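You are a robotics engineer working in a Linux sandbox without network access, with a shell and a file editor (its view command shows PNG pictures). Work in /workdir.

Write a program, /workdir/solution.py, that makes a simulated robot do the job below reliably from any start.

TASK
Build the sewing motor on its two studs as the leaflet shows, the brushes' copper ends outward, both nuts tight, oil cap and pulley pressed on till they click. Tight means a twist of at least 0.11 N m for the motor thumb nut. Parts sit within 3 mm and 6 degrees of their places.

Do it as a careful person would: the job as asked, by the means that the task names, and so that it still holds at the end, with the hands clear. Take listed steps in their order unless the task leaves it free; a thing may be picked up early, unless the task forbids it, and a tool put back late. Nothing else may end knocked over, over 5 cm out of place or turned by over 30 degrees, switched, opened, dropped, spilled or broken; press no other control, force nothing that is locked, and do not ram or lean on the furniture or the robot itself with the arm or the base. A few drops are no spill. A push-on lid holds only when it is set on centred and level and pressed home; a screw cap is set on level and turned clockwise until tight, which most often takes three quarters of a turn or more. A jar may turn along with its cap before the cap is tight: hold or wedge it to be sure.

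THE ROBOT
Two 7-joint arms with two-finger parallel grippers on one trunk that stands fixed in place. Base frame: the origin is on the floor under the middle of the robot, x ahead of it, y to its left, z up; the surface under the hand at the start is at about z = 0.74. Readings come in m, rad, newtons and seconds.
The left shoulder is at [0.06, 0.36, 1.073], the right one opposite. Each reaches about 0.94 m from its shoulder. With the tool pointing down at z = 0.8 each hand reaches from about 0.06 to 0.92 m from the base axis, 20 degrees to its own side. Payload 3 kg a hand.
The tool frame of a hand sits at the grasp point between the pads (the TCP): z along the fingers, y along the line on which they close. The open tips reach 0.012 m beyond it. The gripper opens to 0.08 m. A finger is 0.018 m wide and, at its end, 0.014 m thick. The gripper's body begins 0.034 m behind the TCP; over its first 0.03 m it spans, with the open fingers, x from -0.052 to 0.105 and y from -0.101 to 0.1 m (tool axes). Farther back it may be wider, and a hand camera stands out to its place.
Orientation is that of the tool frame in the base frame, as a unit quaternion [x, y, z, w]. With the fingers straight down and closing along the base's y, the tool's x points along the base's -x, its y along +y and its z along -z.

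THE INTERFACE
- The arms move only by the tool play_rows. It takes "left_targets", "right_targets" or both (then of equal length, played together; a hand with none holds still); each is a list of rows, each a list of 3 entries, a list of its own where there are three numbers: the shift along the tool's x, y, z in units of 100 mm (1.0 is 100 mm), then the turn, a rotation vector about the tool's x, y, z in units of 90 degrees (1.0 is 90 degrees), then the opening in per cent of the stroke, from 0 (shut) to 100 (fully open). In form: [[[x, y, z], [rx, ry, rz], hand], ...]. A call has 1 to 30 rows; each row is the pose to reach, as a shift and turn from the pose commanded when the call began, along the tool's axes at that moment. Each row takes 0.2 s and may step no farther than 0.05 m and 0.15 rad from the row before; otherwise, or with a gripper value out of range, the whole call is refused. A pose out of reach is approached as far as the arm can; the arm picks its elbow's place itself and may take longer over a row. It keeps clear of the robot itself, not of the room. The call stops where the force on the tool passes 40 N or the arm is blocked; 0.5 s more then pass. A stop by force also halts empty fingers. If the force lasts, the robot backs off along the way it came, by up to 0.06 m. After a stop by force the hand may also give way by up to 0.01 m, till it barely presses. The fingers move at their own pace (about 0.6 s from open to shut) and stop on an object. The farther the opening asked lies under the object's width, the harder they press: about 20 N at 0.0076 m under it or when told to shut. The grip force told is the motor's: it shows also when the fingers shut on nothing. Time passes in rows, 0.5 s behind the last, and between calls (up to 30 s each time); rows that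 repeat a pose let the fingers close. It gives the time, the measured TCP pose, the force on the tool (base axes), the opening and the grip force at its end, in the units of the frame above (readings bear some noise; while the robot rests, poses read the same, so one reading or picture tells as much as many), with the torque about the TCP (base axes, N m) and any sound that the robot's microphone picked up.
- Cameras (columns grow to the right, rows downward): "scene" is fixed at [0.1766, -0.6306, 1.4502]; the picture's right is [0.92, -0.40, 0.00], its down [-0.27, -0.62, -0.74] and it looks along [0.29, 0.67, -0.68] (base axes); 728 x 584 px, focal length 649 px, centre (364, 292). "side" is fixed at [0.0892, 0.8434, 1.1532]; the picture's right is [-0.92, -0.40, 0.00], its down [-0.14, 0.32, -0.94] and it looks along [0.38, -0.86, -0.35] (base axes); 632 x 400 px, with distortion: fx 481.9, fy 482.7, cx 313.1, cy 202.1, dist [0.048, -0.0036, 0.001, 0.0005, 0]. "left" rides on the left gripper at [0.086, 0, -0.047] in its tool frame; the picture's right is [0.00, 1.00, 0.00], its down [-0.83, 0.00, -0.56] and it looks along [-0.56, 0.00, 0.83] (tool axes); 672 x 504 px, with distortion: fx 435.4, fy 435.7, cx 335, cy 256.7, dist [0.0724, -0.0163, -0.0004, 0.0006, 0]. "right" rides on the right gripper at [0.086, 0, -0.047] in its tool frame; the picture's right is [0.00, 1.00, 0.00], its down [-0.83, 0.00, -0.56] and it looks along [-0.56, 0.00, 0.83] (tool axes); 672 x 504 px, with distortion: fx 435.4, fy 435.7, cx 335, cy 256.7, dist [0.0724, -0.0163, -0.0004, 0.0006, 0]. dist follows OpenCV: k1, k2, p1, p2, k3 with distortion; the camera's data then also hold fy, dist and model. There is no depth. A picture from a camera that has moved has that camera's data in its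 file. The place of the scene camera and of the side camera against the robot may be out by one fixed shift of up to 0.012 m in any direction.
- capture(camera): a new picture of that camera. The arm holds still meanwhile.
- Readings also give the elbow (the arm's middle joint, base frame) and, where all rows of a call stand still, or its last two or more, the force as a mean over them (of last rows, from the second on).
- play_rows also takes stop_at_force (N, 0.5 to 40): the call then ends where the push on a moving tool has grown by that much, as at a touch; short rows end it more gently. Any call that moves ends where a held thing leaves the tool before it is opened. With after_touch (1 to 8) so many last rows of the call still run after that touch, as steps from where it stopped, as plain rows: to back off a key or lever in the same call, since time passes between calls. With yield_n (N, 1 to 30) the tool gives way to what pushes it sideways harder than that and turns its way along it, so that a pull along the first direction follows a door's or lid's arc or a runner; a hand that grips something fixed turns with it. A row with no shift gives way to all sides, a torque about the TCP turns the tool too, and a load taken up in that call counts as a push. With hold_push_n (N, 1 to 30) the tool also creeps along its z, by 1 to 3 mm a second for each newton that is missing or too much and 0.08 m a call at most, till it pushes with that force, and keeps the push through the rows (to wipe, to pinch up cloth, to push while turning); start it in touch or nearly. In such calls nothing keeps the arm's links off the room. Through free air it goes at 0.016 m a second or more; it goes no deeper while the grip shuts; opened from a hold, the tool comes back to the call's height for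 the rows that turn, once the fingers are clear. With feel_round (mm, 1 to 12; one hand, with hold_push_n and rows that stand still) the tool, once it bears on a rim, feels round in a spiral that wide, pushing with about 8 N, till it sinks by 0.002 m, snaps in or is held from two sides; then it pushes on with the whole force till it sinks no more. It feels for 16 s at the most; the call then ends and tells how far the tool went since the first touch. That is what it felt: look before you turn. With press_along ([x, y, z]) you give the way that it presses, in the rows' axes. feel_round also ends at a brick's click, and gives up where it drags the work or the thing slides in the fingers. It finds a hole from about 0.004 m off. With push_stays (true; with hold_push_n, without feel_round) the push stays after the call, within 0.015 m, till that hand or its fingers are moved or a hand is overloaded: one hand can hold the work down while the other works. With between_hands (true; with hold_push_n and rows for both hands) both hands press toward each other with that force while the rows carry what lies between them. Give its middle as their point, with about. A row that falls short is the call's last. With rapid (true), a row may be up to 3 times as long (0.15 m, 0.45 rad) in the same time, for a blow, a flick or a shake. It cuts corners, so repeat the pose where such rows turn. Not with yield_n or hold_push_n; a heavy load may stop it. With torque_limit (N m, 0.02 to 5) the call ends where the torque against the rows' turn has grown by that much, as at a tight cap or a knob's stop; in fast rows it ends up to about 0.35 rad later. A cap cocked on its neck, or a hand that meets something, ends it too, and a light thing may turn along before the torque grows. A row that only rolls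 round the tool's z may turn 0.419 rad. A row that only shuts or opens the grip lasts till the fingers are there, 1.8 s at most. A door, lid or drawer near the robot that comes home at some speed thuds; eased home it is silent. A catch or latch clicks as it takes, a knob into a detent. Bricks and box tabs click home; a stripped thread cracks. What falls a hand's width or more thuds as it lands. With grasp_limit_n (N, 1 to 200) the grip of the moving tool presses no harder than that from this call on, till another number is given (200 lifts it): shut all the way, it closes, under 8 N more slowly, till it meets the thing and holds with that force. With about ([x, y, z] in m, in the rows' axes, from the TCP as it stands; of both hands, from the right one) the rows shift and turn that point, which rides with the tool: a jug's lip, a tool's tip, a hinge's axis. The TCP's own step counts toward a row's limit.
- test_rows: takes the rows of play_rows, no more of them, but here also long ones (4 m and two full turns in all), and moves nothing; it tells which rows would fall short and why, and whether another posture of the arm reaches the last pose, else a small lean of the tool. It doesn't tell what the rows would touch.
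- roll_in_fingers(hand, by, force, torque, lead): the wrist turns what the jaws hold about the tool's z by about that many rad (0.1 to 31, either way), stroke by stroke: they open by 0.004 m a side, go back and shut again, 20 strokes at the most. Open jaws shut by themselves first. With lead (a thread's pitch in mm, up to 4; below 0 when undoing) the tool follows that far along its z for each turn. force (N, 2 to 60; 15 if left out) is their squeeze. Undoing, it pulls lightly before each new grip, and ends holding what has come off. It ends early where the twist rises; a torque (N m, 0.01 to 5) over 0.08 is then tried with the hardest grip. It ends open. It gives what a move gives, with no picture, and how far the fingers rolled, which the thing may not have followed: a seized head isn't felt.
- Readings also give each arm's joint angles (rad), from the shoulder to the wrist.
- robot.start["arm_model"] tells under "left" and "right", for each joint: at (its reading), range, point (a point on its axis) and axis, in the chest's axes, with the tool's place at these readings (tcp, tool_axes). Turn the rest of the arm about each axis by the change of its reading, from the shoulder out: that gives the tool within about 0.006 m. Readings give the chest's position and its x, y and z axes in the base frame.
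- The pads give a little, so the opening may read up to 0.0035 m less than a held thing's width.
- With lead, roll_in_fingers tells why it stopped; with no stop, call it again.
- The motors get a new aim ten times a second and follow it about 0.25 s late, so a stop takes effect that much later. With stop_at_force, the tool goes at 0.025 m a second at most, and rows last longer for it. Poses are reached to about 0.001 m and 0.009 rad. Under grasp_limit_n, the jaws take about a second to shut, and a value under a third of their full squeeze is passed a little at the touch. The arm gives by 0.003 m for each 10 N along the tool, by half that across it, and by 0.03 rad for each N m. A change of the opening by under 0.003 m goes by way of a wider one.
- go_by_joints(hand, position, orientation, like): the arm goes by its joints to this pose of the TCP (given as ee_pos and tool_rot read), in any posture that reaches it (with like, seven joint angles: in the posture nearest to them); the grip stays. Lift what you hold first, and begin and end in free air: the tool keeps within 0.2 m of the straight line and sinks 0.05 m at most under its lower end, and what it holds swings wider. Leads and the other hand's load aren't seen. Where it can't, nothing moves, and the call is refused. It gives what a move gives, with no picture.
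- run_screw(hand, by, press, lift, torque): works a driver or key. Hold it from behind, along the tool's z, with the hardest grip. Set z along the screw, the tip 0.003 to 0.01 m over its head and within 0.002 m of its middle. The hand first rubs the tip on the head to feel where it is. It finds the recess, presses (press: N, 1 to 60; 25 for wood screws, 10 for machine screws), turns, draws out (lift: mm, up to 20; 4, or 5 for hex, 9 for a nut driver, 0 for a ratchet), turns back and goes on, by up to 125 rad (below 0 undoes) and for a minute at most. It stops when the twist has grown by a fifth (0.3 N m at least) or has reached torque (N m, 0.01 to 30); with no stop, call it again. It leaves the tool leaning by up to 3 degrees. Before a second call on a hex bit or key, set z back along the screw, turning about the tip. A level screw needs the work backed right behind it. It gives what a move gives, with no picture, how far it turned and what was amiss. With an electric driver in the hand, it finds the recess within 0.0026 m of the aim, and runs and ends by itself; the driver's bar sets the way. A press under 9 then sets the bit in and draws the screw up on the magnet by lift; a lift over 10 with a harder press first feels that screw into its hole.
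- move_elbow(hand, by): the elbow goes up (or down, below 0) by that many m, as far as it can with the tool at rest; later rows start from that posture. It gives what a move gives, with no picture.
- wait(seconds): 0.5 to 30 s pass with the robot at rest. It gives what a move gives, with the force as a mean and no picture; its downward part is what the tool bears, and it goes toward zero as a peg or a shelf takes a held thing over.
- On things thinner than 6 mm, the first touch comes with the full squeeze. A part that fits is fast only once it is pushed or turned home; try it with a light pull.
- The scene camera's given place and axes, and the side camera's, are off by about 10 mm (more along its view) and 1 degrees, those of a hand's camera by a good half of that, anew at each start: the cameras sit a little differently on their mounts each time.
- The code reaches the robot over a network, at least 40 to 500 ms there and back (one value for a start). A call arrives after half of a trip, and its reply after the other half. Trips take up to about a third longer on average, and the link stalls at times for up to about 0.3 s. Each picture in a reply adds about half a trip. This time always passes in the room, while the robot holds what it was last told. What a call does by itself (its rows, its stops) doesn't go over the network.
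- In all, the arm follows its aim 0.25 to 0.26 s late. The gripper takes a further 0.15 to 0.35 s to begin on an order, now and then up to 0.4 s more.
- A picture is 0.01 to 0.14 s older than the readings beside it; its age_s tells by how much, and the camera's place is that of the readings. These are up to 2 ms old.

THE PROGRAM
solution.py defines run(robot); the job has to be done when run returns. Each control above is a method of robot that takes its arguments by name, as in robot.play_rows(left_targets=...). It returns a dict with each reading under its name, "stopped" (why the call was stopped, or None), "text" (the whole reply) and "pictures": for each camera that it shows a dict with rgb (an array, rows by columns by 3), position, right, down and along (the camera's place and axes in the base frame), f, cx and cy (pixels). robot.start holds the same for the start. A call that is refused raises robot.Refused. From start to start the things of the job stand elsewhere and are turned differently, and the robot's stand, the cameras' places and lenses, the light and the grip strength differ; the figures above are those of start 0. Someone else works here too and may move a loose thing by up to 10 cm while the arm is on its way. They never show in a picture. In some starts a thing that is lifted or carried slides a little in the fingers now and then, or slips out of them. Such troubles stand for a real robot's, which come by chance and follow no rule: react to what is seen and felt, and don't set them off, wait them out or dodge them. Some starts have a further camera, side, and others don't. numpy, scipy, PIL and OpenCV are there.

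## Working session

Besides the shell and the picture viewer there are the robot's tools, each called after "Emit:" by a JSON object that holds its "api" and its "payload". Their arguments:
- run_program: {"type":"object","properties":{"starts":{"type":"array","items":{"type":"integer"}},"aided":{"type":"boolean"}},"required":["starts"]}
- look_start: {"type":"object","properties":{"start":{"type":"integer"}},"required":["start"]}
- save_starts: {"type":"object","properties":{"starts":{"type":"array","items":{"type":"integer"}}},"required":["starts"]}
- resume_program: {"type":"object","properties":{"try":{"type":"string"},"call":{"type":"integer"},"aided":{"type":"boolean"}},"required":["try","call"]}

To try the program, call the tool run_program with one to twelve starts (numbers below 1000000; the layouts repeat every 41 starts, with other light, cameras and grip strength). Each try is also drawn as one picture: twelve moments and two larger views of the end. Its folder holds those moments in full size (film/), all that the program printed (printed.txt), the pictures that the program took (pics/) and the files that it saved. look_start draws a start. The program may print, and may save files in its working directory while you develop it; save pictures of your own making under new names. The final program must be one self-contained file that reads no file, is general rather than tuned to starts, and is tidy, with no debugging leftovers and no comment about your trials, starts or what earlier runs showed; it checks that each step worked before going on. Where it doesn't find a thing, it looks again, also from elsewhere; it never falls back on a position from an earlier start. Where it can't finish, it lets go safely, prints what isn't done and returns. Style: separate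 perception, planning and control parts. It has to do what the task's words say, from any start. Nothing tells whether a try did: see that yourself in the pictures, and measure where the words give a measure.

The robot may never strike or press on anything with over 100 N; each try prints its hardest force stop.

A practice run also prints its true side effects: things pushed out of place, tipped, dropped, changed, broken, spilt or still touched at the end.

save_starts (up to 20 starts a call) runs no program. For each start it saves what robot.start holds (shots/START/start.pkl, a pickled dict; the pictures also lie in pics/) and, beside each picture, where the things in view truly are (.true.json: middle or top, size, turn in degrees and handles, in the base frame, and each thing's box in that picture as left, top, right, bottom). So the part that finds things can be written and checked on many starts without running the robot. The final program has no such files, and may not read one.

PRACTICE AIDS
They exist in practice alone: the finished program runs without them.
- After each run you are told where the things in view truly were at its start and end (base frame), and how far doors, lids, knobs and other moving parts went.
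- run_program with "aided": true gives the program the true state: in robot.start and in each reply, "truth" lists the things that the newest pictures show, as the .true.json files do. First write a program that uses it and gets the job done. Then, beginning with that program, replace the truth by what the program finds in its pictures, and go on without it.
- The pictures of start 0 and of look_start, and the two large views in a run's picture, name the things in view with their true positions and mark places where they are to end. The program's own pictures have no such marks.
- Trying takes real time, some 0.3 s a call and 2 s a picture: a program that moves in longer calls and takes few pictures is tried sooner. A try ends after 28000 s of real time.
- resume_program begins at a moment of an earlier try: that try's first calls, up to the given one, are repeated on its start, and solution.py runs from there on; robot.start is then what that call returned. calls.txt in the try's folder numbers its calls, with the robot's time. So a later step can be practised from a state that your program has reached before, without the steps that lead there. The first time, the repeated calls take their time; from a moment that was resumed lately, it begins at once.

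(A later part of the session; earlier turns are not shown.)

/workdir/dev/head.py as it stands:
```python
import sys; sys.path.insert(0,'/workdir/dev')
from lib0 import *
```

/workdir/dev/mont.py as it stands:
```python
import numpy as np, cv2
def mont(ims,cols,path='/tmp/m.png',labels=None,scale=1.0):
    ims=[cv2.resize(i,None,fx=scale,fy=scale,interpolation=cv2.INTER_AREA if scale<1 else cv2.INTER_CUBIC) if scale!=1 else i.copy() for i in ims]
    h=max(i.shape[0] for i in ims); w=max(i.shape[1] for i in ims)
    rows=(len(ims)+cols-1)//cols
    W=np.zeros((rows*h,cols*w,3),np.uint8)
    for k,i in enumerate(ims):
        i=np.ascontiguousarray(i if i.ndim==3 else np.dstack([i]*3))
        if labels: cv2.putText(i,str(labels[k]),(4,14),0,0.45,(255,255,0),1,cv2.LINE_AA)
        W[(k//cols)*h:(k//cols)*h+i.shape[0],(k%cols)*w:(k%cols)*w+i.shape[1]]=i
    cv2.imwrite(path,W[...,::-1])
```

View /tmp/m.png

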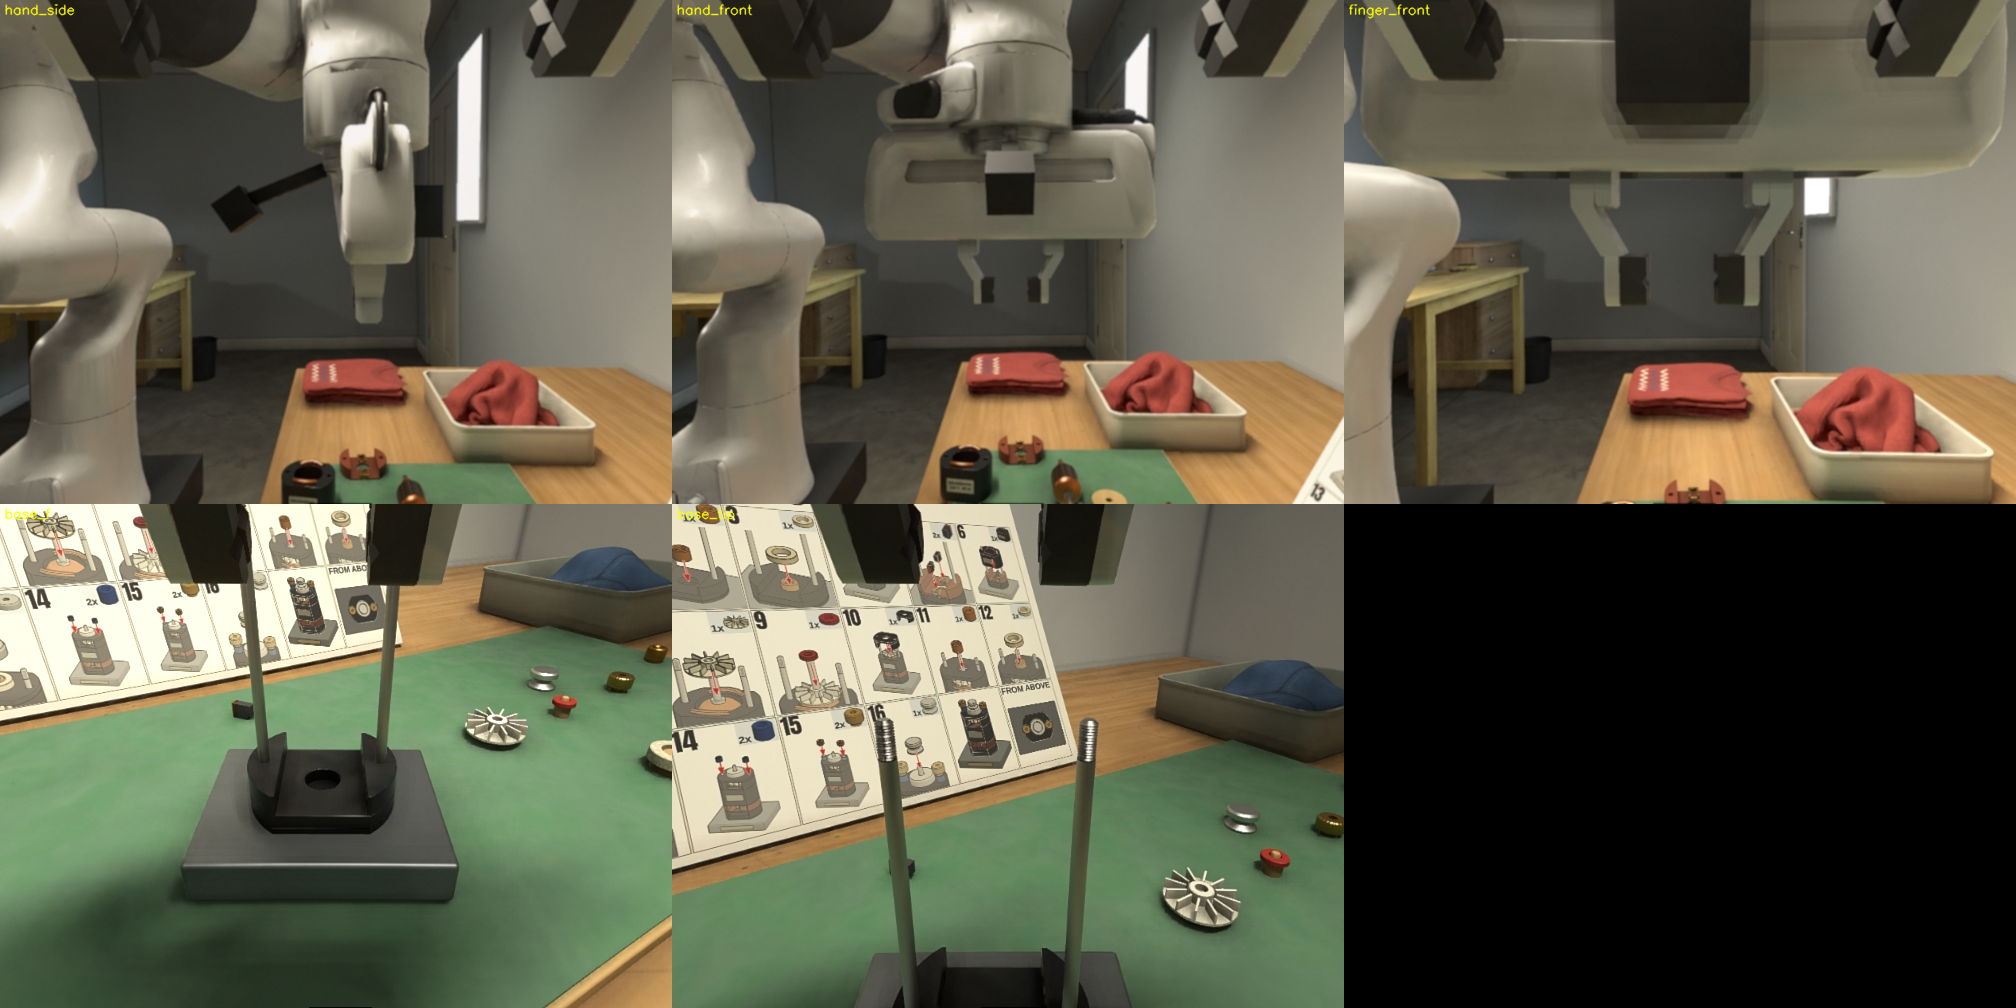

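```bash
cd /workdir; python3 -c "
import pickle,numpy as np
from scipy.spatial.transform import Rotation as Rot
np.set_printoptions(precision=4,suppress=True,linewidth=200)
o=pickle.load(open('runs/005_start0/looks.pkl','rb'))
for n in list(o)[:3]+list(o)[-3:]:
    p,R=o[n]['tcp']; print(n,R.T@(np.array(o[n]['position'])-p),R.T@o[n]['right'],R.T@o[n]['along'],o[n]['age_s'])
for s in range(0,12):
    st=pickle.load(open(f'shots/{s}/start.pkl','rb'))
    for h in ('left','right'):
        c=st['pictures'][h]; p=np.array(st[h+'_ee_pos']); R=Rot.from_quat(st[h+'_tool_rot']).as_matrix()
        print(s,h,p,R.T@(np.array(c['position'])-p),R.T@c['right'],R.T@c['along'],c['f'],c['cx'],c['cy'],c['dist'][:2],c['rgb'].shape[:2],st['chest position'] if h=='left' else '')
"
```

```text
plate_o [ 0.0862 -0.0014 -0.0459] [0.0024 1.     0.    ] [-0.5632  0.0015  0.8263] 0.034
plate_t [ 0.0855 -0.001  -0.0458] [0.0018 1.     0.001 ] [-0.5619  0.0001  0.8272] 0.035
field_o [ 0.0857 -0.0007 -0.0463] [-0.0007  1.      0.0005] [-0.5573 -0.0008  0.8302] 0.023
cap_o [ 0.0864  0.0001 -0.0481] [0.0009 1.     0.0004] [-0.5602  0.0002  0.8283] 0.034
shield_o [ 0.0863  0.0009 -0.0484] [0.0024 1.     0.0044] [-0.562  -0.0023  0.8271] 0.018
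shield_t [ 0.0869 -0.0004 -0.0476] [-0.0001  1.     -0.0005] [-0.5634  0.0004  0.8261] 0.046
0 left [0.6142 0.2191 1.0587] [ 0.0862 -0.0006 -0.0459] [0.0014 1.     0.0009] [-0.5614  0.      0.8275] 435.4 335.0 256.7 [ 0.0724 -0.0163] (504, 672) [0.0001, -0.0, 1.0729]
0 right [ 0.5647 -0.2932  1.0932] [ 0.0863 -0.0001 -0.048 ] [0.0015 1.     0.0008] [-0.5614  0.0002  0.8275] 435.4 335.0 256.7 [ 0.0724 -0.0163] (504, 672) 
1 left [0.4848 0.2214 1.0808] [ 0.0861  0.0004 -0.0463] [ 0.0007  1.     -0.001 ] [-0.5611  0.0012  0.8277] 435.4 335.0 256.7 [ 0.0724 -0.0163] (504, 672) [0.0001, -0.0001, 1.073]
1 right [ 0.5296 -0.1506  1.0419] [ 0.086   0.0007 -0.0478] [ 0.0004  1.     -0.0009] [-0.5614  0.001   0.8275] 435.4 335.0 256.7 [ 0.0724 -0.0163] (504, 672) 
2 left [0.4792 0.0757 1.0258] [ 0.0861 -0.0006 -0.0464] [0.0014 1.     0.0001] [-0.5615  0.0007  0.8275] 435.4 335.0 256.7 [ 0.0724 -0.0163] (504, 672) [-0.0001, 0.0, 1.0728]
2 right [ 0.5514 -0.4172  1.0019] [ 0.086   0.     -0.0479] [0.0014 1.     0.0004] [-0.5615  0.0006  0.8275] 435.4 335.0 256.7 [ 0.0724 -0.0163] (504, 672) 
3 left [0.6078 0.1226 1.0107] [ 0.0856 -0.0001 -0.0467] [-0.0003  1.     -0.0012] [-0.5623  0.0008  0.8269] 435.4 335.0 256.7 [ 0.0724 -0.0163] (504, 672) [0.0001, -0.0001, 1.0731]
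3 right [ 0.5441 -0.3488  1.0202] [ 0.0854 -0.0002 -0.0479] [-0.0005  1.     -0.0011] [-0.5618  0.0006  0.8273] 435.4 335.0 256.7 [ 0.0724 -0.0163] (504, 672) 
4 left [0.5954 0.2786 1.0463] [ 0.084  -0.0003 -0.044 ] [0.0018 1.     0.0016] [-0.5626 -0.0003  0.8268] 435.4 335.0 256.7 [ 0.0724 -0.0163] (504, 672) [-0.0001, -0.0, 1.0728]
4 right [ 0.5924 -0.2532  1.0276] [ 0.0862 -0.0001 -0.0481] [0.0022 1.     0.0017] [-0.5628 -0.0001  0.8265] 435.4 335.0 256.7 [ 0.0724 -0.0163] (504, 672) 
5 left [0.5016 0.2369 1.0164] [ 0.0857  0.0002 -0.0465] [-0.0004  1.     -0.0001] [-0.5619 -0.0002  0.8272] 435.4 335.0 256.7 [ 0.0724 -0.0163] (504, 672) [0.0, 0.0, 1.0729]
5 right [ 0.5254 -0.2755  1.0475] [ 0.0855 -0.0004 -0.048 ] [-0.0004  1.      0.0001] [-0.5619 -0.0003  0.8272] 435.4 335.0 256.7 [ 0.0724 -0.0163] (504, 672) 
6 left [0.4811 0.0627 1.0278] [ 0.0857  0.0003 -0.0462] [-0.0004  1.     -0.0016] [-0.562   0.0012  0.8271] 435.4 335.0 256.7 [ 0.0724 -0.0163] (504, 672) [-0.0, 0.0002, 1.0732]
6 right [ 0.448  -0.2776  1.1044] [ 0.0854  0.     -0.0481] [-0.0008  1.     -0.0018] [-0.5618  0.0011  0.8272] 435.4 335.0 256.7 [ 0.0724 -0.0163] (504, 672) 
7 left [0.5633 0.2123 1.0739] [ 0.0855  0.0004 -0.0463] [-0.0003  1.     -0.0003] [-0.562   0.0001  0.8272] 435.4 335.0 256.7 [ 0.0724 -0.0163] (504, 672) [0.0, 0.0, 1.073]
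7 right [ 0.6147 -0.3158  1.0161] [ 0.0852 -0.0002 -0.048 ] [ 0.0001  1.     -0.0003] [-0.5621  0.0004  0.8271] 435.4 335.0 256.7 [ 0.0724 -0.0163] (504, 672) 
8 left [0.563  0.3265 1.0917] [ 0.0863 -0.0003 -0.0465] [-0.0002  1.      0.0007] [-0.5613 -0.0007  0.8277] 435.4 335.0 256.7 [ 0.0724 -0.0163] (504, 672) [0.0002, 0.0001, 1.0731]
8 right [ 0.6059 -0.1307  1.0544] [ 0.0862  0.0005 -0.0479] [-0.0004  1.      0.0011] [-0.5613 -0.0011  0.8276] 435.4 335.0 256.7 [ 0.0724 -0.0163] (504, 672) 
9 left [0.5788 0.2302 1.0644] [ 0.0858 -0.0006 -0.0464] [0.0012 1.     0.0002] [-0.5616  0.0004  0.8274] 435.4 335.0 256.7 [ 0.0724 -0.0163] (504, 672) [-0.0, 0.0001, 1.0729]
9 right [ 0.5834 -0.185   1.0721] [ 0.087  -0.0008 -0.0474] [0.0011 1.     0.0001] [-0.5616  0.0005  0.8274] 435.4 335.0 256.7 [ 0.0724 -0.0163] (504, 672) 
10 left [0.5473 0.2086 1.0694] [ 0.0857  0.     -0.0464] [ 0.0013  1.     -0.0001] [-0.5631  0.0009  0.8264] 435.4 335.0 256.7 [ 0.0724 -0.0163] (504, 672) [-0.0001, 0.0002, 1.0728]
10 right [ 0.4849 -0.2433  1.0315] [ 0.0853 -0.0003 -0.0478] [ 0.001   1.     -0.0005] [-0.5631  0.0009  0.8264] 435.4 335.0 256.7 [ 0.0724 -0.0163] (504, 672) 
11 left [0.4092 0.0332 1.0764] [ 0.0852 -0.0005 -0.046 ] [0.0018 1.     0.0001] [-0.5621  0.0009  0.827 ] 435.4 335.0 256.7 [ 0.0724 -0.0163] (504, 672) [0.0, -0.0001, 1.073]
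11 right [ 0.5052 -0.4575  1.0761] [ 0.0855 -0.0006 -0.0481] [0.0012 1.     0.0005] [-0.562   0.0003  0.8271] 435.4 335.0 256.7 [ 0.0724 -0.0163] (504, 672) 
```

```bash
cd /workdir; cat > dev/lib0.py <<'E'
import numpy as np, cv2, pickle, time
from scipy.spatial.transform import Rotation as Rot
np.set_printoptions(precision=4,suppress=True,linewidth=200)
def down(yaw=0.0,tilt=0.0):
    """tilt>0: camera side up"""
    return Rot.from_euler('z', yaw).as_matrix() @ np.diag([-1.0, 1.0, -1.0]) @ Rot.from_euler('y', tilt).as_matrix()
class Arm:
    def __init__(s, robot, name):
        s.robot, s.name = robot, name
        s.read(robot.start); s.grip = min(100,robot.start[name+'_width']/0.0008); s.cp, s.cR = s.p.copy(), s.R.copy()
    def read(s, r):
        s.r = r
        s.p = np.array(r[s.name+'_ee_pos']); s.R = Rot.from_quat(r[s.name+'_tool_rot']).as_matrix()
        s.F=np.array(r[s.name+'_force']); s.w=r[s.name+'_width']; s.q=np.array(r[s.name+'_joint angles'])
    def sync(s): s.cp,s.cR=s.p.copy(),s.R.copy()
    def move(s, p=None, R=None, grip=None, step=0.045, hold=0, **kw):
        R = s.cR if R is None else R
        p = s.cp if p is None else np.array(p,float)
        if grip is not None: s.grip = grip
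        while True:
            d = s.cR.T @ (p-s.cp); w = Rot.from_matrix(s.cR.T @ R).as_rotvec()
            n = int(max(1, np.ceil(np.linalg.norm(d)/step), np.ceil(np.linalg.norm(w)/0.14)))
            m = min(n, 30-hold)
            rows = [[list(d*10*k/n), list(w/(np.pi/2)*k/n), s.grip] for k in range(1, m+1)]
            if m==n: rows+=[rows[-1]]*hold
            r = s.robot.play_rows(**{s.name+'_targets': rows}, **kw)
            s.read(r)
            s.cp=s.cp+s.cR@d*m/n; s.cR=s.cR@Rot.from_rotvec(w*m/n).as_matrix()
            if r['stopped']: s.sync()
            if m == n or r['stopped']: return r
    def joints(s,p,R,like=None):
        kw={} if like is None else dict(like=list(like))
        r=s.robot.go_by_joints(hand=s.name,position=list(p),orientation=list(Rot.from_matrix(R).as_quat()),**kw)
        s.read(r); s.cp,s.cR=np.array(p,float),R.copy(); return r
    def wait(s,t=0.5): s.read(s.robot.wait(seconds=t))
    def err(s): return np.round((s.p-s.cp)*1000,1), np.round(Rot.from_matrix(s.R@s.cR.T).as_rotvec()*1000,0)
    def snap(s):
        c=s.robot.capture(camera=s.name)['pictures'][s.name]; c['tcp']=(s.p.copy(),s.R.copy()); c['hand']=s.name; c['width']=s.w; return c
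CAM = np.array([0.086, 0, -0.047])
def cam_pose(target, along, dist, right=(0,1,0)):
    a = np.array(along, float); a /= np.linalg.norm(a)
    r = np.array(right, float); r -= a*(r@a); r /= np.linalg.norm(r)
    d = np.cross(a, r)
    C = np.array([[0,1,0],[-0.8275,0,-0.5614],[-0.5614,0,0.8275]])
    R = np.array([r,d,a]).T @ C
    R = Rot.from_matrix(R).as_matrix()
    return np.array(target)-a*dist - R@CAM, R
def aim(target,R,dist):
    return np.array(target)-R@(CAM+np.array([-0.5614,0,0.8275])*dist)
E
cat dev/head.py > solution.py; cat >> solution.py <<'E'
def run(robot):
    L=Arm(robot,'left'); R=Arm(robot,'right')
    out=[]
    R.move([0.40,-0.45,1.08])
    b=np.array([0.434,0.063,0.80])
    for A,sg in ((L,1),(R,-1)):
        for yaw,tilt,dist in [(0,0,0.27),(0,0.6,0.27),(-70,0,0.27),(-70,0.5,0.27),(70,0,0.27),(70,0.5,0.27),(0,-0.3,0.27)]:
            Q=down(np.radians(yaw*sg),-tilt)
            r=A.move(aim(b,Q,dist),Q); e=A.err(); A.wait(); e2=A.err()
            c=A.snap(); out.append(c)
            print(yaw,tilt,*e,*e2,A.R.T@(np.array(c['position'])-A.p),A.q.round(2),r['stopped'])
        A.move([0.40,0.45*sg,1.08],down())
    pickle.dump(out,open('looks.pkl','wb'))
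E
```

```text
(no output)
```

Emit:
{"api": "run_program", "payload": {"starts": [0], "aided": true}}

```text
start 0: the program ran to its end; ended at 81 s after 45 calls; force stops 0; side effects: none; picture: runs/007_start0/film.png
truly, at the start (base frame, m): lower end shield middle [0.434, 0.063, 0.825], turned 60.0 degrees; bearing bush middle [0.33, 0.176, 0.759], turned 177.0 degrees; felt oil wick middle [0.38, 0.226, 0.761], turned -90.0 degrees; bearing bush middle [0.493, -0.333, 0.759], turned 28.0 degrees; felt oil wick middle [0.38, -0.146, 0.761], turned -90.0 degrees; brush plate middle [0.414, 0.423, 0.76], turned -178.0 degrees; carbon brush middle [0.574, 0.054, 0.758], turned -53.0 degrees; carbon brush middle [0.587, 0.289, 0.758], turned 24.0 degrees; field stack middle [0.341, 0.341, 0.776], turned 170.0 degrees; armature middle [0.467, 0.315, 0.769], turned 1.0 degrees; cooling fan middle [0.46, -0.085, 0.762], turned -90.0 degrees; thrust washer middle [0.46, -0.155, 0.763], turned -90.0 degrees; upper end shield middle [0.309, -0.237, 0.761], turned 90.0 degrees; stud sleeve middle [0.38, -0.21, 0.761], turned -90.0 degrees; stud sleeve middle [0.38, -0.27, 0.761], turned -90.0 degrees; oil cap middle [0.323, -0.142, 0.757], turned -38.0 degrees
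truly, at the end (base frame, m): lower end shield middle [0.434, 0.063, 0.825], turned 60.0 degrees; bearing bush middle [0.33, 0.176, 0.759], turned 177.0 degrees; felt oil wick middle [0.38, 0.226, 0.761], turned -90.0 degrees; bearing bush middle [0.493, -0.333, 0.759], turned 28.0 degrees; felt oil wick middle [0.38, -0.146, 0.761], turned -90.0 degrees; brush plate middle [0.414, 0.423, 0.76], turned -178.0 degrees; carbon brush middle [0.574, 0.054, 0.758], turned -53.0 degrees; carbon brush middle [0.587, 0.289, 0.758], turned 24.0 degrees; field stack middle [0.341, 0.341, 0.776], turned 170.0 degrees; armature middle [0.467, 0.315, 0.769], turned 1.0 degrees; cooling fan middle [0.46, -0.085, 0.762], turned -90.0 degrees; thrust washer middle [0.46, -0.155, 0.763], turned -90.0 degrees; upper end shield middle [0.309, -0.237, 0.761], turned 90.0 degrees; stud sleeve middle [0.38, -0.21, 0.761], turned -90.0 degrees; stud sleeve middle [0.38, -0.27, 0.761], turned -90.0 degrees; oil cap middle [0.323, -0.142, 0.757], turned -38.0 degrees
0 0 [-0.8 -0.2 -0.2] [ 2. -4.  2.] [-0.1  0.1 -0.1] [0. 0. 0.] [ 0.0862 -0.0009 -0.0461] [ 0.4  -0.23  0.37  2.58  0.12  0.78  0.68] None
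0 0.6 [-0.3  0.4  0. ] [-1. -1.  4.] [-0.2  0.5  0. ] [-1. -1.  2.] [ 0.087  -0.0008 -0.0463] [ 0.02 -0.54  1.15  2.98 -0.4   0.16  1.56] None
-70 0 [ 0.2 -0.   0.1] [ 2.  6. -5.] [ 0.2 -0.  -0. ] [ 3.  0. -1.] [ 0.0855 -0.0004 -0.0461] [ 0.81 -0.24 -0.22  2.6  -0.08  0.78 -0.58] None
-70 0.5 [-1.3 -0.2  0.1] [-2. -3. -4.] [-0.6  0.   0.3] [ 1. -2. -1.] [ 0.0863 -0.0003 -0.0461] [ 1.11 -0.47 -0.77  3.02  0.39  0.15 -1.26] None
70 0 [ 0.  -0.1 -0.2] [ 1. -2.  1.] [ 0.  -0.1 -0.2] [ 1. -2.  1.] [ 0.0867  0.0004 -0.0459] [ 0.08 -0.01  0.72  2.34  0.    0.81  2.01] None
70 0.5 [-0.2 -0.4 -0.2] [ 6. -0.  7.] [-0.2 -0.6 -1. ] [1. 1. 5.] [ 0.0871  0.0003 -0.0465] [-0.9  -1.36  1.62  1.93  0.88  1.46  1.61] None
0 -0.3 [0.5 0.1 0.1] [-2.  1. -2.] [ 0.5 -0.1 -0. ] [-2.  1.  0.] [ 0.0855 -0.0003 -0.046 ] [-1.04 -0.69  1.51  2.19  0.8   1.44  0.05] None
0 0 [-0.9 -0.4 -0.4] [-2.  2.  0.] [-0.6 -0.6 -0.2] [0. 0. 0.] [ 0.0864  0.0002 -0.0481] [ 0.3   0.06  0.64  2.27 -0.05  0.82  0.98] None
0 0.6 [ 0.2  0.4 -0.2] [ 1. -3. -4.] [ 0.   0.7 -0.1] [ 1.  1. -2.] [ 0.0858  0.0006 -0.0483] [ 2.66  0.39 -1.45  2.58 -0.53  0.36  1.75] None
-70 0 [0.1 0.5 0.5] [3. 2. 5.] [-0.3  0.2  0.3] [4. 1. 1.] [ 0.0857  0.0008 -0.0485] [ 2.64  0.01 -1.84  2.34  0.02  0.81 -0.44] None
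-70 0.5 [-0.8  0.2  1.1] [ 4. -6.  0.] [-0.6  0.3  0.9] [ 1. -0. -2.] [ 0.0857  0.0005 -0.0481] [ 2.86  0.25 -2.04  2.71  1.45  0.4  -1.69] None
70 0 [ 0.2  0.2 -0.1] [-4. -2. -1.] [ 0.2  0.3 -0.1] [-5. -4. -1.] [ 0.086  -0.0007 -0.0483] [ 2.13  0.97 -1.47  1.91  1.01  1.3   1.55] None
70 0.5 [  6.7 -18.1  14.2] [121.  44.  -3.] [  6.7 -18.1  14.3] [121.  44.  -3.] [ 0.0858 -0.0008 -0.0486] [ 2.03  1.18 -1.37  1.58  0.8   1.46  1.81] None
0 -0.3 [  9.  -24.9  -4. ] [117.  38.   0.] [  9.  -24.8  -4. ] [119.  38.  -2.] [ 0.0864  0.0001 -0.0478] [ 1.88  0.57 -1.31  1.99  0.84  1.38  0.19] None
```

```bash
cd /workdir; python3 -c "
import sys,glob; sys.path.insert(0,'dev')
from mont import *; import pickle
o=pickle.load(open(sorted(glob.glob('runs/*/looks.pkl'))[-1],'rb'))
mont([c['rgb'] for c in o[:8]],4,'/tmp/m.png',None,0.6)
"
```

```text
(no output)
```

View /tmp/m.png

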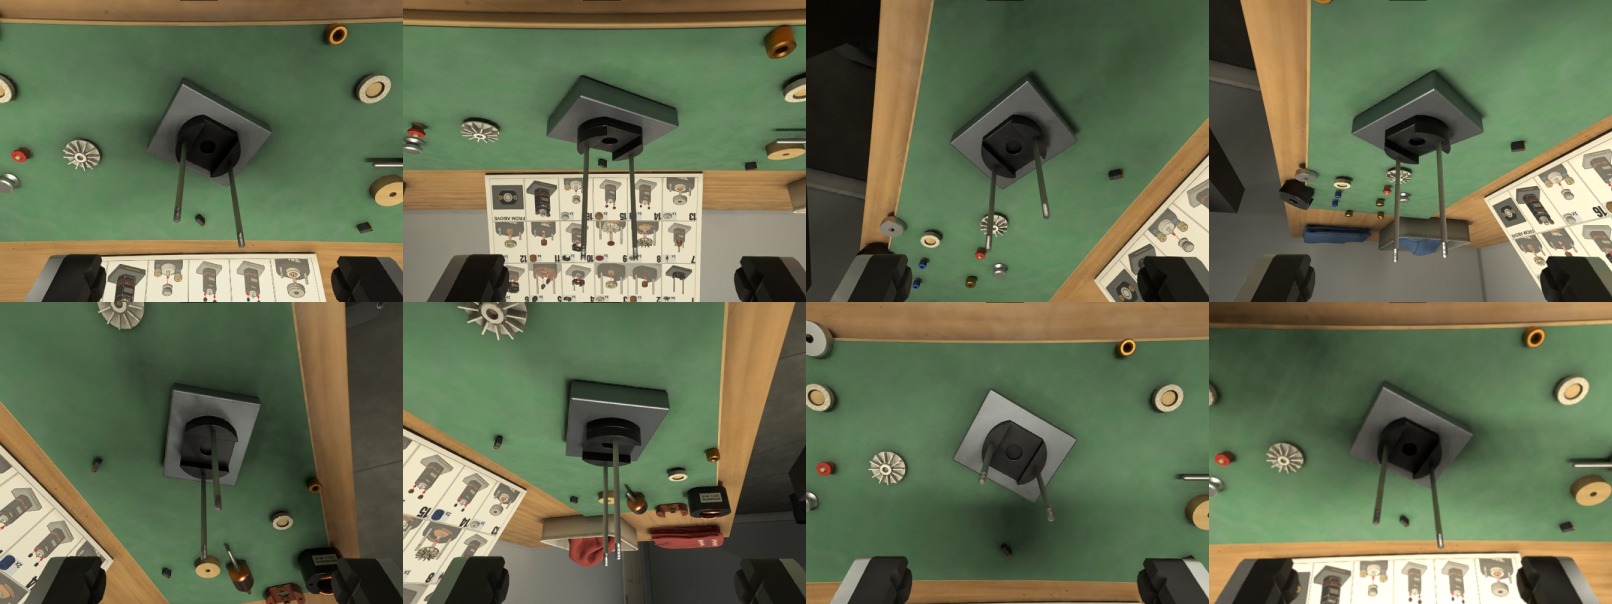

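```bash
cd /workdir; mkdir -p src; cat > src/a_head.py <<'E'
"""Builds the sewing motor on its two studs, in the order of the leaflet.

Sections: geometry (frames and part shapes), perception (pictures, finding and measuring parts),
planning (reach and clearance), control (arm moves) and the job itself.
Lengths are in metres; the part drawings are in millimetres.
"""
import itertools

import cv2
import numpy as np
from scipy import ndimage
from scipy.spatial.transform import Rotation

MM = 0.001
TABLE_Z = 0.740
BOARD_Z = 0.752
X, Y, Z = np.eye(3)
E
cat > src/b_geom.py <<'E'


# ======================================================================================
# Geometry: frames
# ======================================================================================

def unit(v):
    v = np.asarray(v, float)
    return v / np.maximum(np.linalg.norm(v, axis=-1, keepdims=True), 1e-12)


def turn(vector):
    return Rotation.from_rotvec(vector).as_matrix()


def turn_vector(R):
    return Rotation.from_matrix(R).as_rotvec()


def frame(p=(0, 0, 0), R=None):
    T = np.eye(4)
    T[:3, 3] = p
    if R is not None:
        T[:3, :3] = R
    return T


def upright(p, yaw=0.0):
    return frame(p, turn(Z * yaw))


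def inverse(T):
    return frame(-T[:3, :3].T @ T[:3, 3], T[:3, :3].T)


def apply(T, points):
    return np.asarray(points) @ T[:3, :3].T + T[:3, 3]


def shifted(T, by):
    return frame(T[:3, 3] + by, T[:3, :3])


def nudged(T, step):
    """T after a shift step[:3] and a turn step[3:] about its own origin, both in the outer axes."""
    return frame(T[:3, 3] + step[:3], turn(step[3:]) @ T[:3, :3])


def gap_between(A, B):
    """Distance and angle between two frames."""
    return (np.linalg.norm(A[:3, 3] - B[:3, 3]), np.linalg.norm(turn_vector(A[:3, :3].T @ B[:3, :3])))


def yaw_of(T):
    return np.arctan2(T[1, 0], T[0, 0])


def tilt_of(T):
    return np.arccos(np.clip(T[2, 2], -1, 1))


def wrap(angle, period=2 * np.pi):
    return (angle + period / 2) % period - period / 2


def swing(a, b):
    """The smallest turn that takes direction a to direction b."""
    a, b = unit(a), unit(b)
    axis = np.cross(a, b)
    if np.linalg.norm(axis) < 1e-9 and a @ b < 0:
        return turn(np.pi * unit(np.cross(a, X if abs(a[0]) < 0.9 else Y)))
    return turn(unit(axis) * np.arctan2(np.linalg.norm(axis), a @ b))


def in_polygon(polygon, x, y):
    inside = np.zeros(np.shape(x), bool)
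    for (x0, y0), (x1, y1) in zip(polygon, np.roll(polygon, -1, axis=0)):
        if y0 != y1:
            inside ^= ((y0 > y) != (y1 > y)) & (x < x0 + (y - y0) * (x1 - x0) / (y1 - y0))
    return inside


# ======================================================================================
# Geometry: solids, drawn in millimetres
# ======================================================================================

def line_edge(a, b, pitch=1.5):
    """Points along a straight edge, each with its direction (n x 6)."""
    a, b = np.array(a, float), np.array(b, float)
    n = max(2, int(np.linalg.norm(b - a) / pitch))
    return np.c_[a + np.outer((np.arange(n) + 0.5) / n, b - a), np.tile(unit(b - a), (n, 1))]


def ring_edge(radius, z, at=(0, 0), pitch=1.5):
    n = max(20, int(2 * np.pi * radius / pitch))
    a = (np.arange(n) + 0.5) * 2 * np.pi / n
    return np.c_[at[0] + radius * np.cos(a), at[1] + radius * np.sin(a), np.full(n, z), -np.sin(a), np.cos(a), 0 * a]


def limb_edges(a, b, at, eye):
    """The two outlines, seen from eye, of the cone between the profile points a and b (radius, z)."""
    (r0, z0), (r1, z1) = a, b
    if abs(z1 - z0) < 2:
        return []
    d = eye[:2] - at
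    cosine = (r0 + (r1 - r0) * (eye[2] - z0) / (z1 - z0)) / max(np.linalg.norm(d), 1e-9)
    if abs(cosine) >= 1:
        return []
    angles = np.arctan2(d[1], d[0]) + np.arccos(cosine) * np.array([1, -1])
    return [line_edge([at[0] + r0 * np.cos(t), at[1] + r0 * np.sin(t), z0],
                      [at[0] + r1 * np.cos(t), at[1] + r1 * np.sin(t), z1]) for t in angles]


class Lathe:
    """A closed profile of (radius, z) points turned about a vertical axis; a third entry marks a smooth corner."""

    def __init__(self, profile, at=(0, 0)):
        self.profile = np.array([p[:2] for p in profile], float)
        self.at = np.array(at, float)
        self.rings = [ring_edge(p[0], p[1], at) for p in profile if len(p) == 2 and p[0] > 0]

    def edges(self, eye):
        out = list(self.rings)
        for a, b in zip(self.profile, self.profile[1:]):
            if b[1] > a[1] and max(a[0], b[0]) > 0:
                out += limb_edges(a, b, self.at, eye)
        return out

    def inside(self, P):
        return in_polygon(self.profile, np.hypot(P[:, 0] - self.at[0], P[:, 1] - self.at[1]), P[:, 2])


class Block:
    """A box, with its corners cut off by a round wall if radius is given, and with bores (x, y, radius, depth)."""

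    def __init__(self, x, y, z, radius=None, bores=()):
        self.x, self.y, self.z, self.radius, self.bores = x, y, z, radius, bores
        edges = []
        for h in z:
            edges += [line_edge([x[0], v, h], [x[1], v, h]) for v in y]
            edges += [line_edge([u, y[0], h], [u, y[1], h]) for u in x]
        corners = list(itertools.product(x, y))
        if radius:
            edges += [ring_edge(radius, h) for h in z]
            corners += [(s * np.sqrt(radius ** 2 - v * v), v) for v in y for s in (1, -1) if abs(v) < radius]
            corners += [(u, s * np.sqrt(radius ** 2 - u * u)) for u in x for s in (1, -1) if abs(u) < radius]
        edges += [line_edge([u, v, z[0]], [u, v, z[1]]) for u, v in corners]
        for u, v, r, depth in bores:
            edges += [ring_edge(r, z[1], (u, v)), ring_edge(r, z[1] - depth, (u, v))]
        self.fixed = self.within_outline(np.vstack(edges))

    def within_outline(self, E):
        return E[self.in_outline(E, 0.01)]

    def in_outline(self, P, margin=0.0):
        ok = np.ones(len(P), bool)
        for k, (low, high) in enumerate((self.x, self.y, self.z)):
            ok &= (P[:, k] > low - margin) & (P[:, k] < high + margin)
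        if self.radius:
            ok &= np.hypot(P[:, 0], P[:, 1]) < self.radius + margin
        return ok

    def edges(self, eye):
        limbs = limb_edges((self.radius, self.z[0]), (self.radius, self.z[1]), np.zeros(2), eye) if self.radius else []
        return [self.fixed] + [self.within_outline(E) for E in limbs]

    def inside(self, P):
        ok = self.in_outline(P)
        for u, v, r, depth in self.bores:
            ok &= (np.hypot(P[:, 0] - u, P[:, 1] - v) > r) | (P[:, 2] < self.z[1] - depth)
        return ok


class Shape:
    """A part: solids in its own frame. It tells which of its edges a camera sees."""

    SIGHT_STEPS = np.r_[0.4, 0.8, np.cumsum(np.linspace(0.6, 3.5, 64)) + 0.8]

    def __init__(self, *solids):
        self.solids = solids
        self.points = np.vstack([E[:, :3] for s in solids for E in s.edges(np.array([0, 0, 1e6]))]) * MM
        self.low, self.high = self.points.min(0), self.points.max(0)
        self.middle = (self.low + self.high) / 2
        self.radius = np.linalg.norm(self.points - self.middle, axis=1).max()

    def inside(self, points):
        near = np.flatnonzero(np.all((points > self.low) & (points < self.high), axis=1))
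        out = np.zeros(len(points), bool)
        P = points[near] / MM
        for solid in self.solids:
            out[near] |= solid.inside(P)
        return out

    def hides(self, points, eye):
        """For each point, whether this shape stands between it and the eye (own frame)."""
        ways = unit(eye - points)
        skip = np.maximum(0, np.sum((self.middle - points) * ways, axis=1) - self.radius)
        steps = skip[:, None] + self.SIGHT_STEPS[self.SIGHT_STEPS * MM < 2 * self.radius] * MM
        probes = points[:, None] + steps[..., None] * ways[:, None]
        return self.inside(probes.reshape(-1, 3)).reshape(steps.shape).any(axis=1)

    def seen_edges(self, eye):
        E = np.vstack([E for solid in self.solids for E in solid.edges(eye / MM)])
        E[:, :3] *= MM
        return E[~self.hides(E[:, :3], eye)]
E
cat > dev/shapes0.py <<'E'
STUD=27.0
def tube(ro,ri,h,c=0.0):
    return Lathe([(ri,0),(ro,0),(ro,h-c),(ro-c,h),(ri,h)] if c else [(ri,0),(ro,0),(ro,h),(ri,h)])
def base(hp=18,hf=26,hc=34,gap=19,rp=8.3,dp=6,st=27,rs=2.5,top=146,R=34,W=27):
    return Shape(Block((-55,55),(-45,45),(0,hp)),Block((-35,35),(-W,W),(hp,hf),R,[(0,0,rp,dp)]),
      Block((gap,35),(-W,W),(hf,hc),R),Block((-35,-gap),(-W,W),(hf,hc),R),
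      *[Lathe([(0,hc),(rs,hc),(rs,top-1,0),(rs-0.8,top),(0,top)],(s*st,0)) for s in (1,-1)])
E
cat > src/d_view.py <<'E'


# ======================================================================================
# Perception: pictures and edge fitting
# ======================================================================================

class View:
    """One picture, with the lens and the place of its camera (x right, y down, z along)."""

    def __init__(self, picture):
        self.rgb = np.asarray(picture["rgb"])
        axes = np.array([picture["right"], picture["down"], picture["along"]], float).T
        self.told = frame(picture["position"], Rotation.from_matrix(axes).as_matrix())
        self.pose = self.told
        self.focal = np.array([picture["f"], picture.get("fy", picture["f"])])
        self.centre = np.array([picture["cx"], picture["cy"]])
        self.dist = np.array(picture.get("dist", np.zeros(5)), float)
        self.usable = np.zeros(self.rgb.shape[:2], np.uint8)
        self.usable[4:-3, 3:-3] = 1
        self._slopes = None

    @property
    def eye(self):
        return self.pose[:3, 3]

    def project(self, points, pose=None):
        P = apply(inverse(self.pose if pose is None else pose), points)
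        x, y = np.moveaxis(np.clip(P[..., :2] / np.maximum(P[..., 2:], 1e-3), -1.5, 1.5), -1, 0)
        k1, k2, p1, p2, k3 = self.dist
        r2 = x * x + y * y
        gain = 1 + r2 * (k1 + r2 * (k2 + r2 * k3))
        return np.stack([x * gain + 2 * p1 * x * y + p2 * (r2 + 2 * x * x),
                         y * gain + 2 * p2 * x * y + p1 * (r2 + 2 * y * y)], -1) * self.focal + self.centre

    def rays(self, pixels):
        K = np.array([[self.focal[0], 0, self.centre[0]], [0, self.focal[1], self.centre[1]], [0, 0, 1]])
        flat = cv2.undistortPoints(np.array(pixels, float).reshape(-1, 1, 2), K, self.dist).reshape(-1, 2)
        return unit(np.c_[flat, np.ones(len(flat))] @ self.pose[:3, :3].T)

    def on_plane(self, pixels, z):
        rays = self.rays(pixels)
        return self.eye + rays * ((z - self.eye[2]) / np.minimum(rays[:, 2:], -1e-3))

    @staticmethod
    def sample(image, pixels):
        pixels = np.asarray(pixels, np.float32)
        flat = pixels.reshape(-1, 2)
        padded = np.zeros((max(1, -(-len(flat) // 1024)) * 1024, 2), np.float32)
        padded[:len(flat)] = flat
        out = cv2.remap(image, padded.reshape(-1, 1024, 2), None, cv2.INTER_LINEAR)
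        return out.reshape((-1,) + image.shape[2:])[:len(flat)].reshape(pixels.shape[:-1] + image.shape[2:])

    def shows(self, pixels):
        return self.sample(self.usable, pixels) > 0

    def edge_strength(self, pixels, normals):
        """How sharply the colour changes across the normals at these pixels; about 1 for a plain edge."""
        if self._slopes is None:
            smooth = cv2.GaussianBlur(self.rgb.astype(np.float32), (0, 0), 0.7)
            scale = 0.045 * (cv2.GaussianBlur(smooth.mean(2), (0, 0), 6) + 45)[..., None]
            self._slopes = [cv2.Scharr(smooth, cv2.CV_32F, *d) / (32 * scale) for d in ((1, 0), (0, 1))]
        gx, gy = (self.sample(g, pixels) for g in self._slopes)
        nx, ny = normals[..., :1], normals[..., 1:]
        across = np.sum((gx * nx + gy * ny) ** 2, -1)
        along = np.sum((gy * nx - gx * ny) ** 2, -1)
        return np.sqrt(np.maximum(across - 2 * along, 0) / 3)


class Outline:
    """The edges of a shape that one view should show, and where the picture has them."""

    def __init__(self, view, shape, pose, screens=(), most=600):
        self.view = view
        edges = shape.seen_edges(apply(inverse(pose), view.eye))
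        edges = edges[view.shows(view.project(apply(pose, edges[:, :3])))]
        edges = edges[::1 + len(edges) // most]
        for other, place in screens:
            edges = edges[~other.hides(apply(inverse(place) @ pose, edges[:, :3]), apply(inverse(place), view.eye))]
        self.points, self.ways = edges[:, :3], edges[:, 3:]

    def placed(self, pose):
        pixels = self.view.project(apply(pose, self.points))
        ways = unit(self.view.project(apply(pose, self.points + 1e-4 * self.ways)) - pixels)
        return pixels, np.c_[-ways[:, 1], ways[:, 0]]

    def match(self, pose, reach):
        """For each edge point: its normal, the nearest edge in the picture within reach pixels, and a weight."""
        pixels, normals = self.placed(pose)
        steps = np.arange(-reach - 1, reach + 1.01, 0.5)
        S = self.view.edge_strength(pixels[:, None] + steps[:, None] * normals[:, None], normals[:, None])
        peak = (S[:, 1:-1] >= S[:, :-2]) & (S[:, 1:-1] > S[:, 2:])
        merit = peak * S[:, 1:-1] / (S[:, 1:-1] + 1) * np.exp(-(steps[1:-1] / reach) ** 2)
        rows, k = np.arange(len(S)), merit.argmax(1) + 1
        before, best, after = S[rows, k - 1], S[rows, k], S[rows, k + 1]
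        offset = steps[k] + 0.25 * np.clip((before - after) / np.minimum(before - 2 * best + after, -1e-6), -1, 1)
        weight = np.clip(best - 0.25, 0, 1) * (merit.max(1) > 0)
        return normals, pixels + offset[:, None] * normals, weight

    def support(self, pose):
        """For each edge point, how well the picture bears it out (0 to 1)."""
        normals, found, weight = self.match(pose, 2)
        miss = np.sum((found - self.placed(pose)[0]) * normals, 1)
        return weight * np.exp(-(miss / 1.2) ** 2)


def robust_step(misses, weights, slopes, scale, prior, offset):
    """One Gauss-Newton step that plays down stray edges; prior is each unknown's spread about -offset."""
    step = np.zeros(slopes.shape[1])
    for _ in range(3):
        w = weights / (1 + ((misses - slopes @ step) / scale) ** 2) ** 2
        normal = slopes.T @ (slopes * w[:, None]) + np.diag(1 / prior ** 2)
        step = np.linalg.solve(normal, slopes.T @ (w * misses) - offset / prior ** 2)
    return step
E
cat > dev/tool.py <<'E'
import sys,pickle,glob,json,time
sys.path.insert(0,'/workdir/dev')
from mont import mont
for f in ['a_head','b_geom','d_view']: exec(open(f'/workdir/src/{f}.py').read())
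np.set_printoptions(precision=4,suppress=True,linewidth=200)
def overlay(v,items,zoom=2,box=None,col=(0,255,255)):
    pts=[Outline(v,s,T,most=3000).placed(T)[0] for s,T in items]
    P=np.vstack(pts)
    if box is None:
        lo=np.maximum(P.min(0)-15,0).astype(int); hi=(P.max(0)+15).astype(int)
    else: lo,hi=np.array(box[:2]),np.array(box[2:])
    im=v.rgb[lo[1]:hi[1],lo[0]:hi[0]]
    im=(255*(im/255.)**0.7).astype(np.uint8)
    if zoom>20: zoom=zoom/max(im.shape[:2])
    im=cv2.resize(im,None,fx=zoom,fy=zoom,interpolation=cv2.INTER_CUBIC)
    for p in P:
        q=(p-lo+0.5)*zoom-0.5
        cv2.circle(im,(int(q[0]*16),int(q[1]*16)),14,col,-1,cv2.LINE_AA,4)
    return im
E
cat > dev/cal1.py <<'E'
exec(open('/workdir/dev/tool.py').read()); exec(open('/workdir/dev/shapes0.py').read())
o=pickle.load(open('/workdir/runs/007_start0/looks.pkl','rb'))
V=[View(c) for c in o]
B=base(); T=upright([0.434,0.063,0.752],np.radians(60))
wick=Shape(tube(14,8.5,7)); 
mont([overlay(v,[(B,T)],450) for v in V[:8]],4)
E
python3 dev/cal1.py
```

```text
(no output)
```

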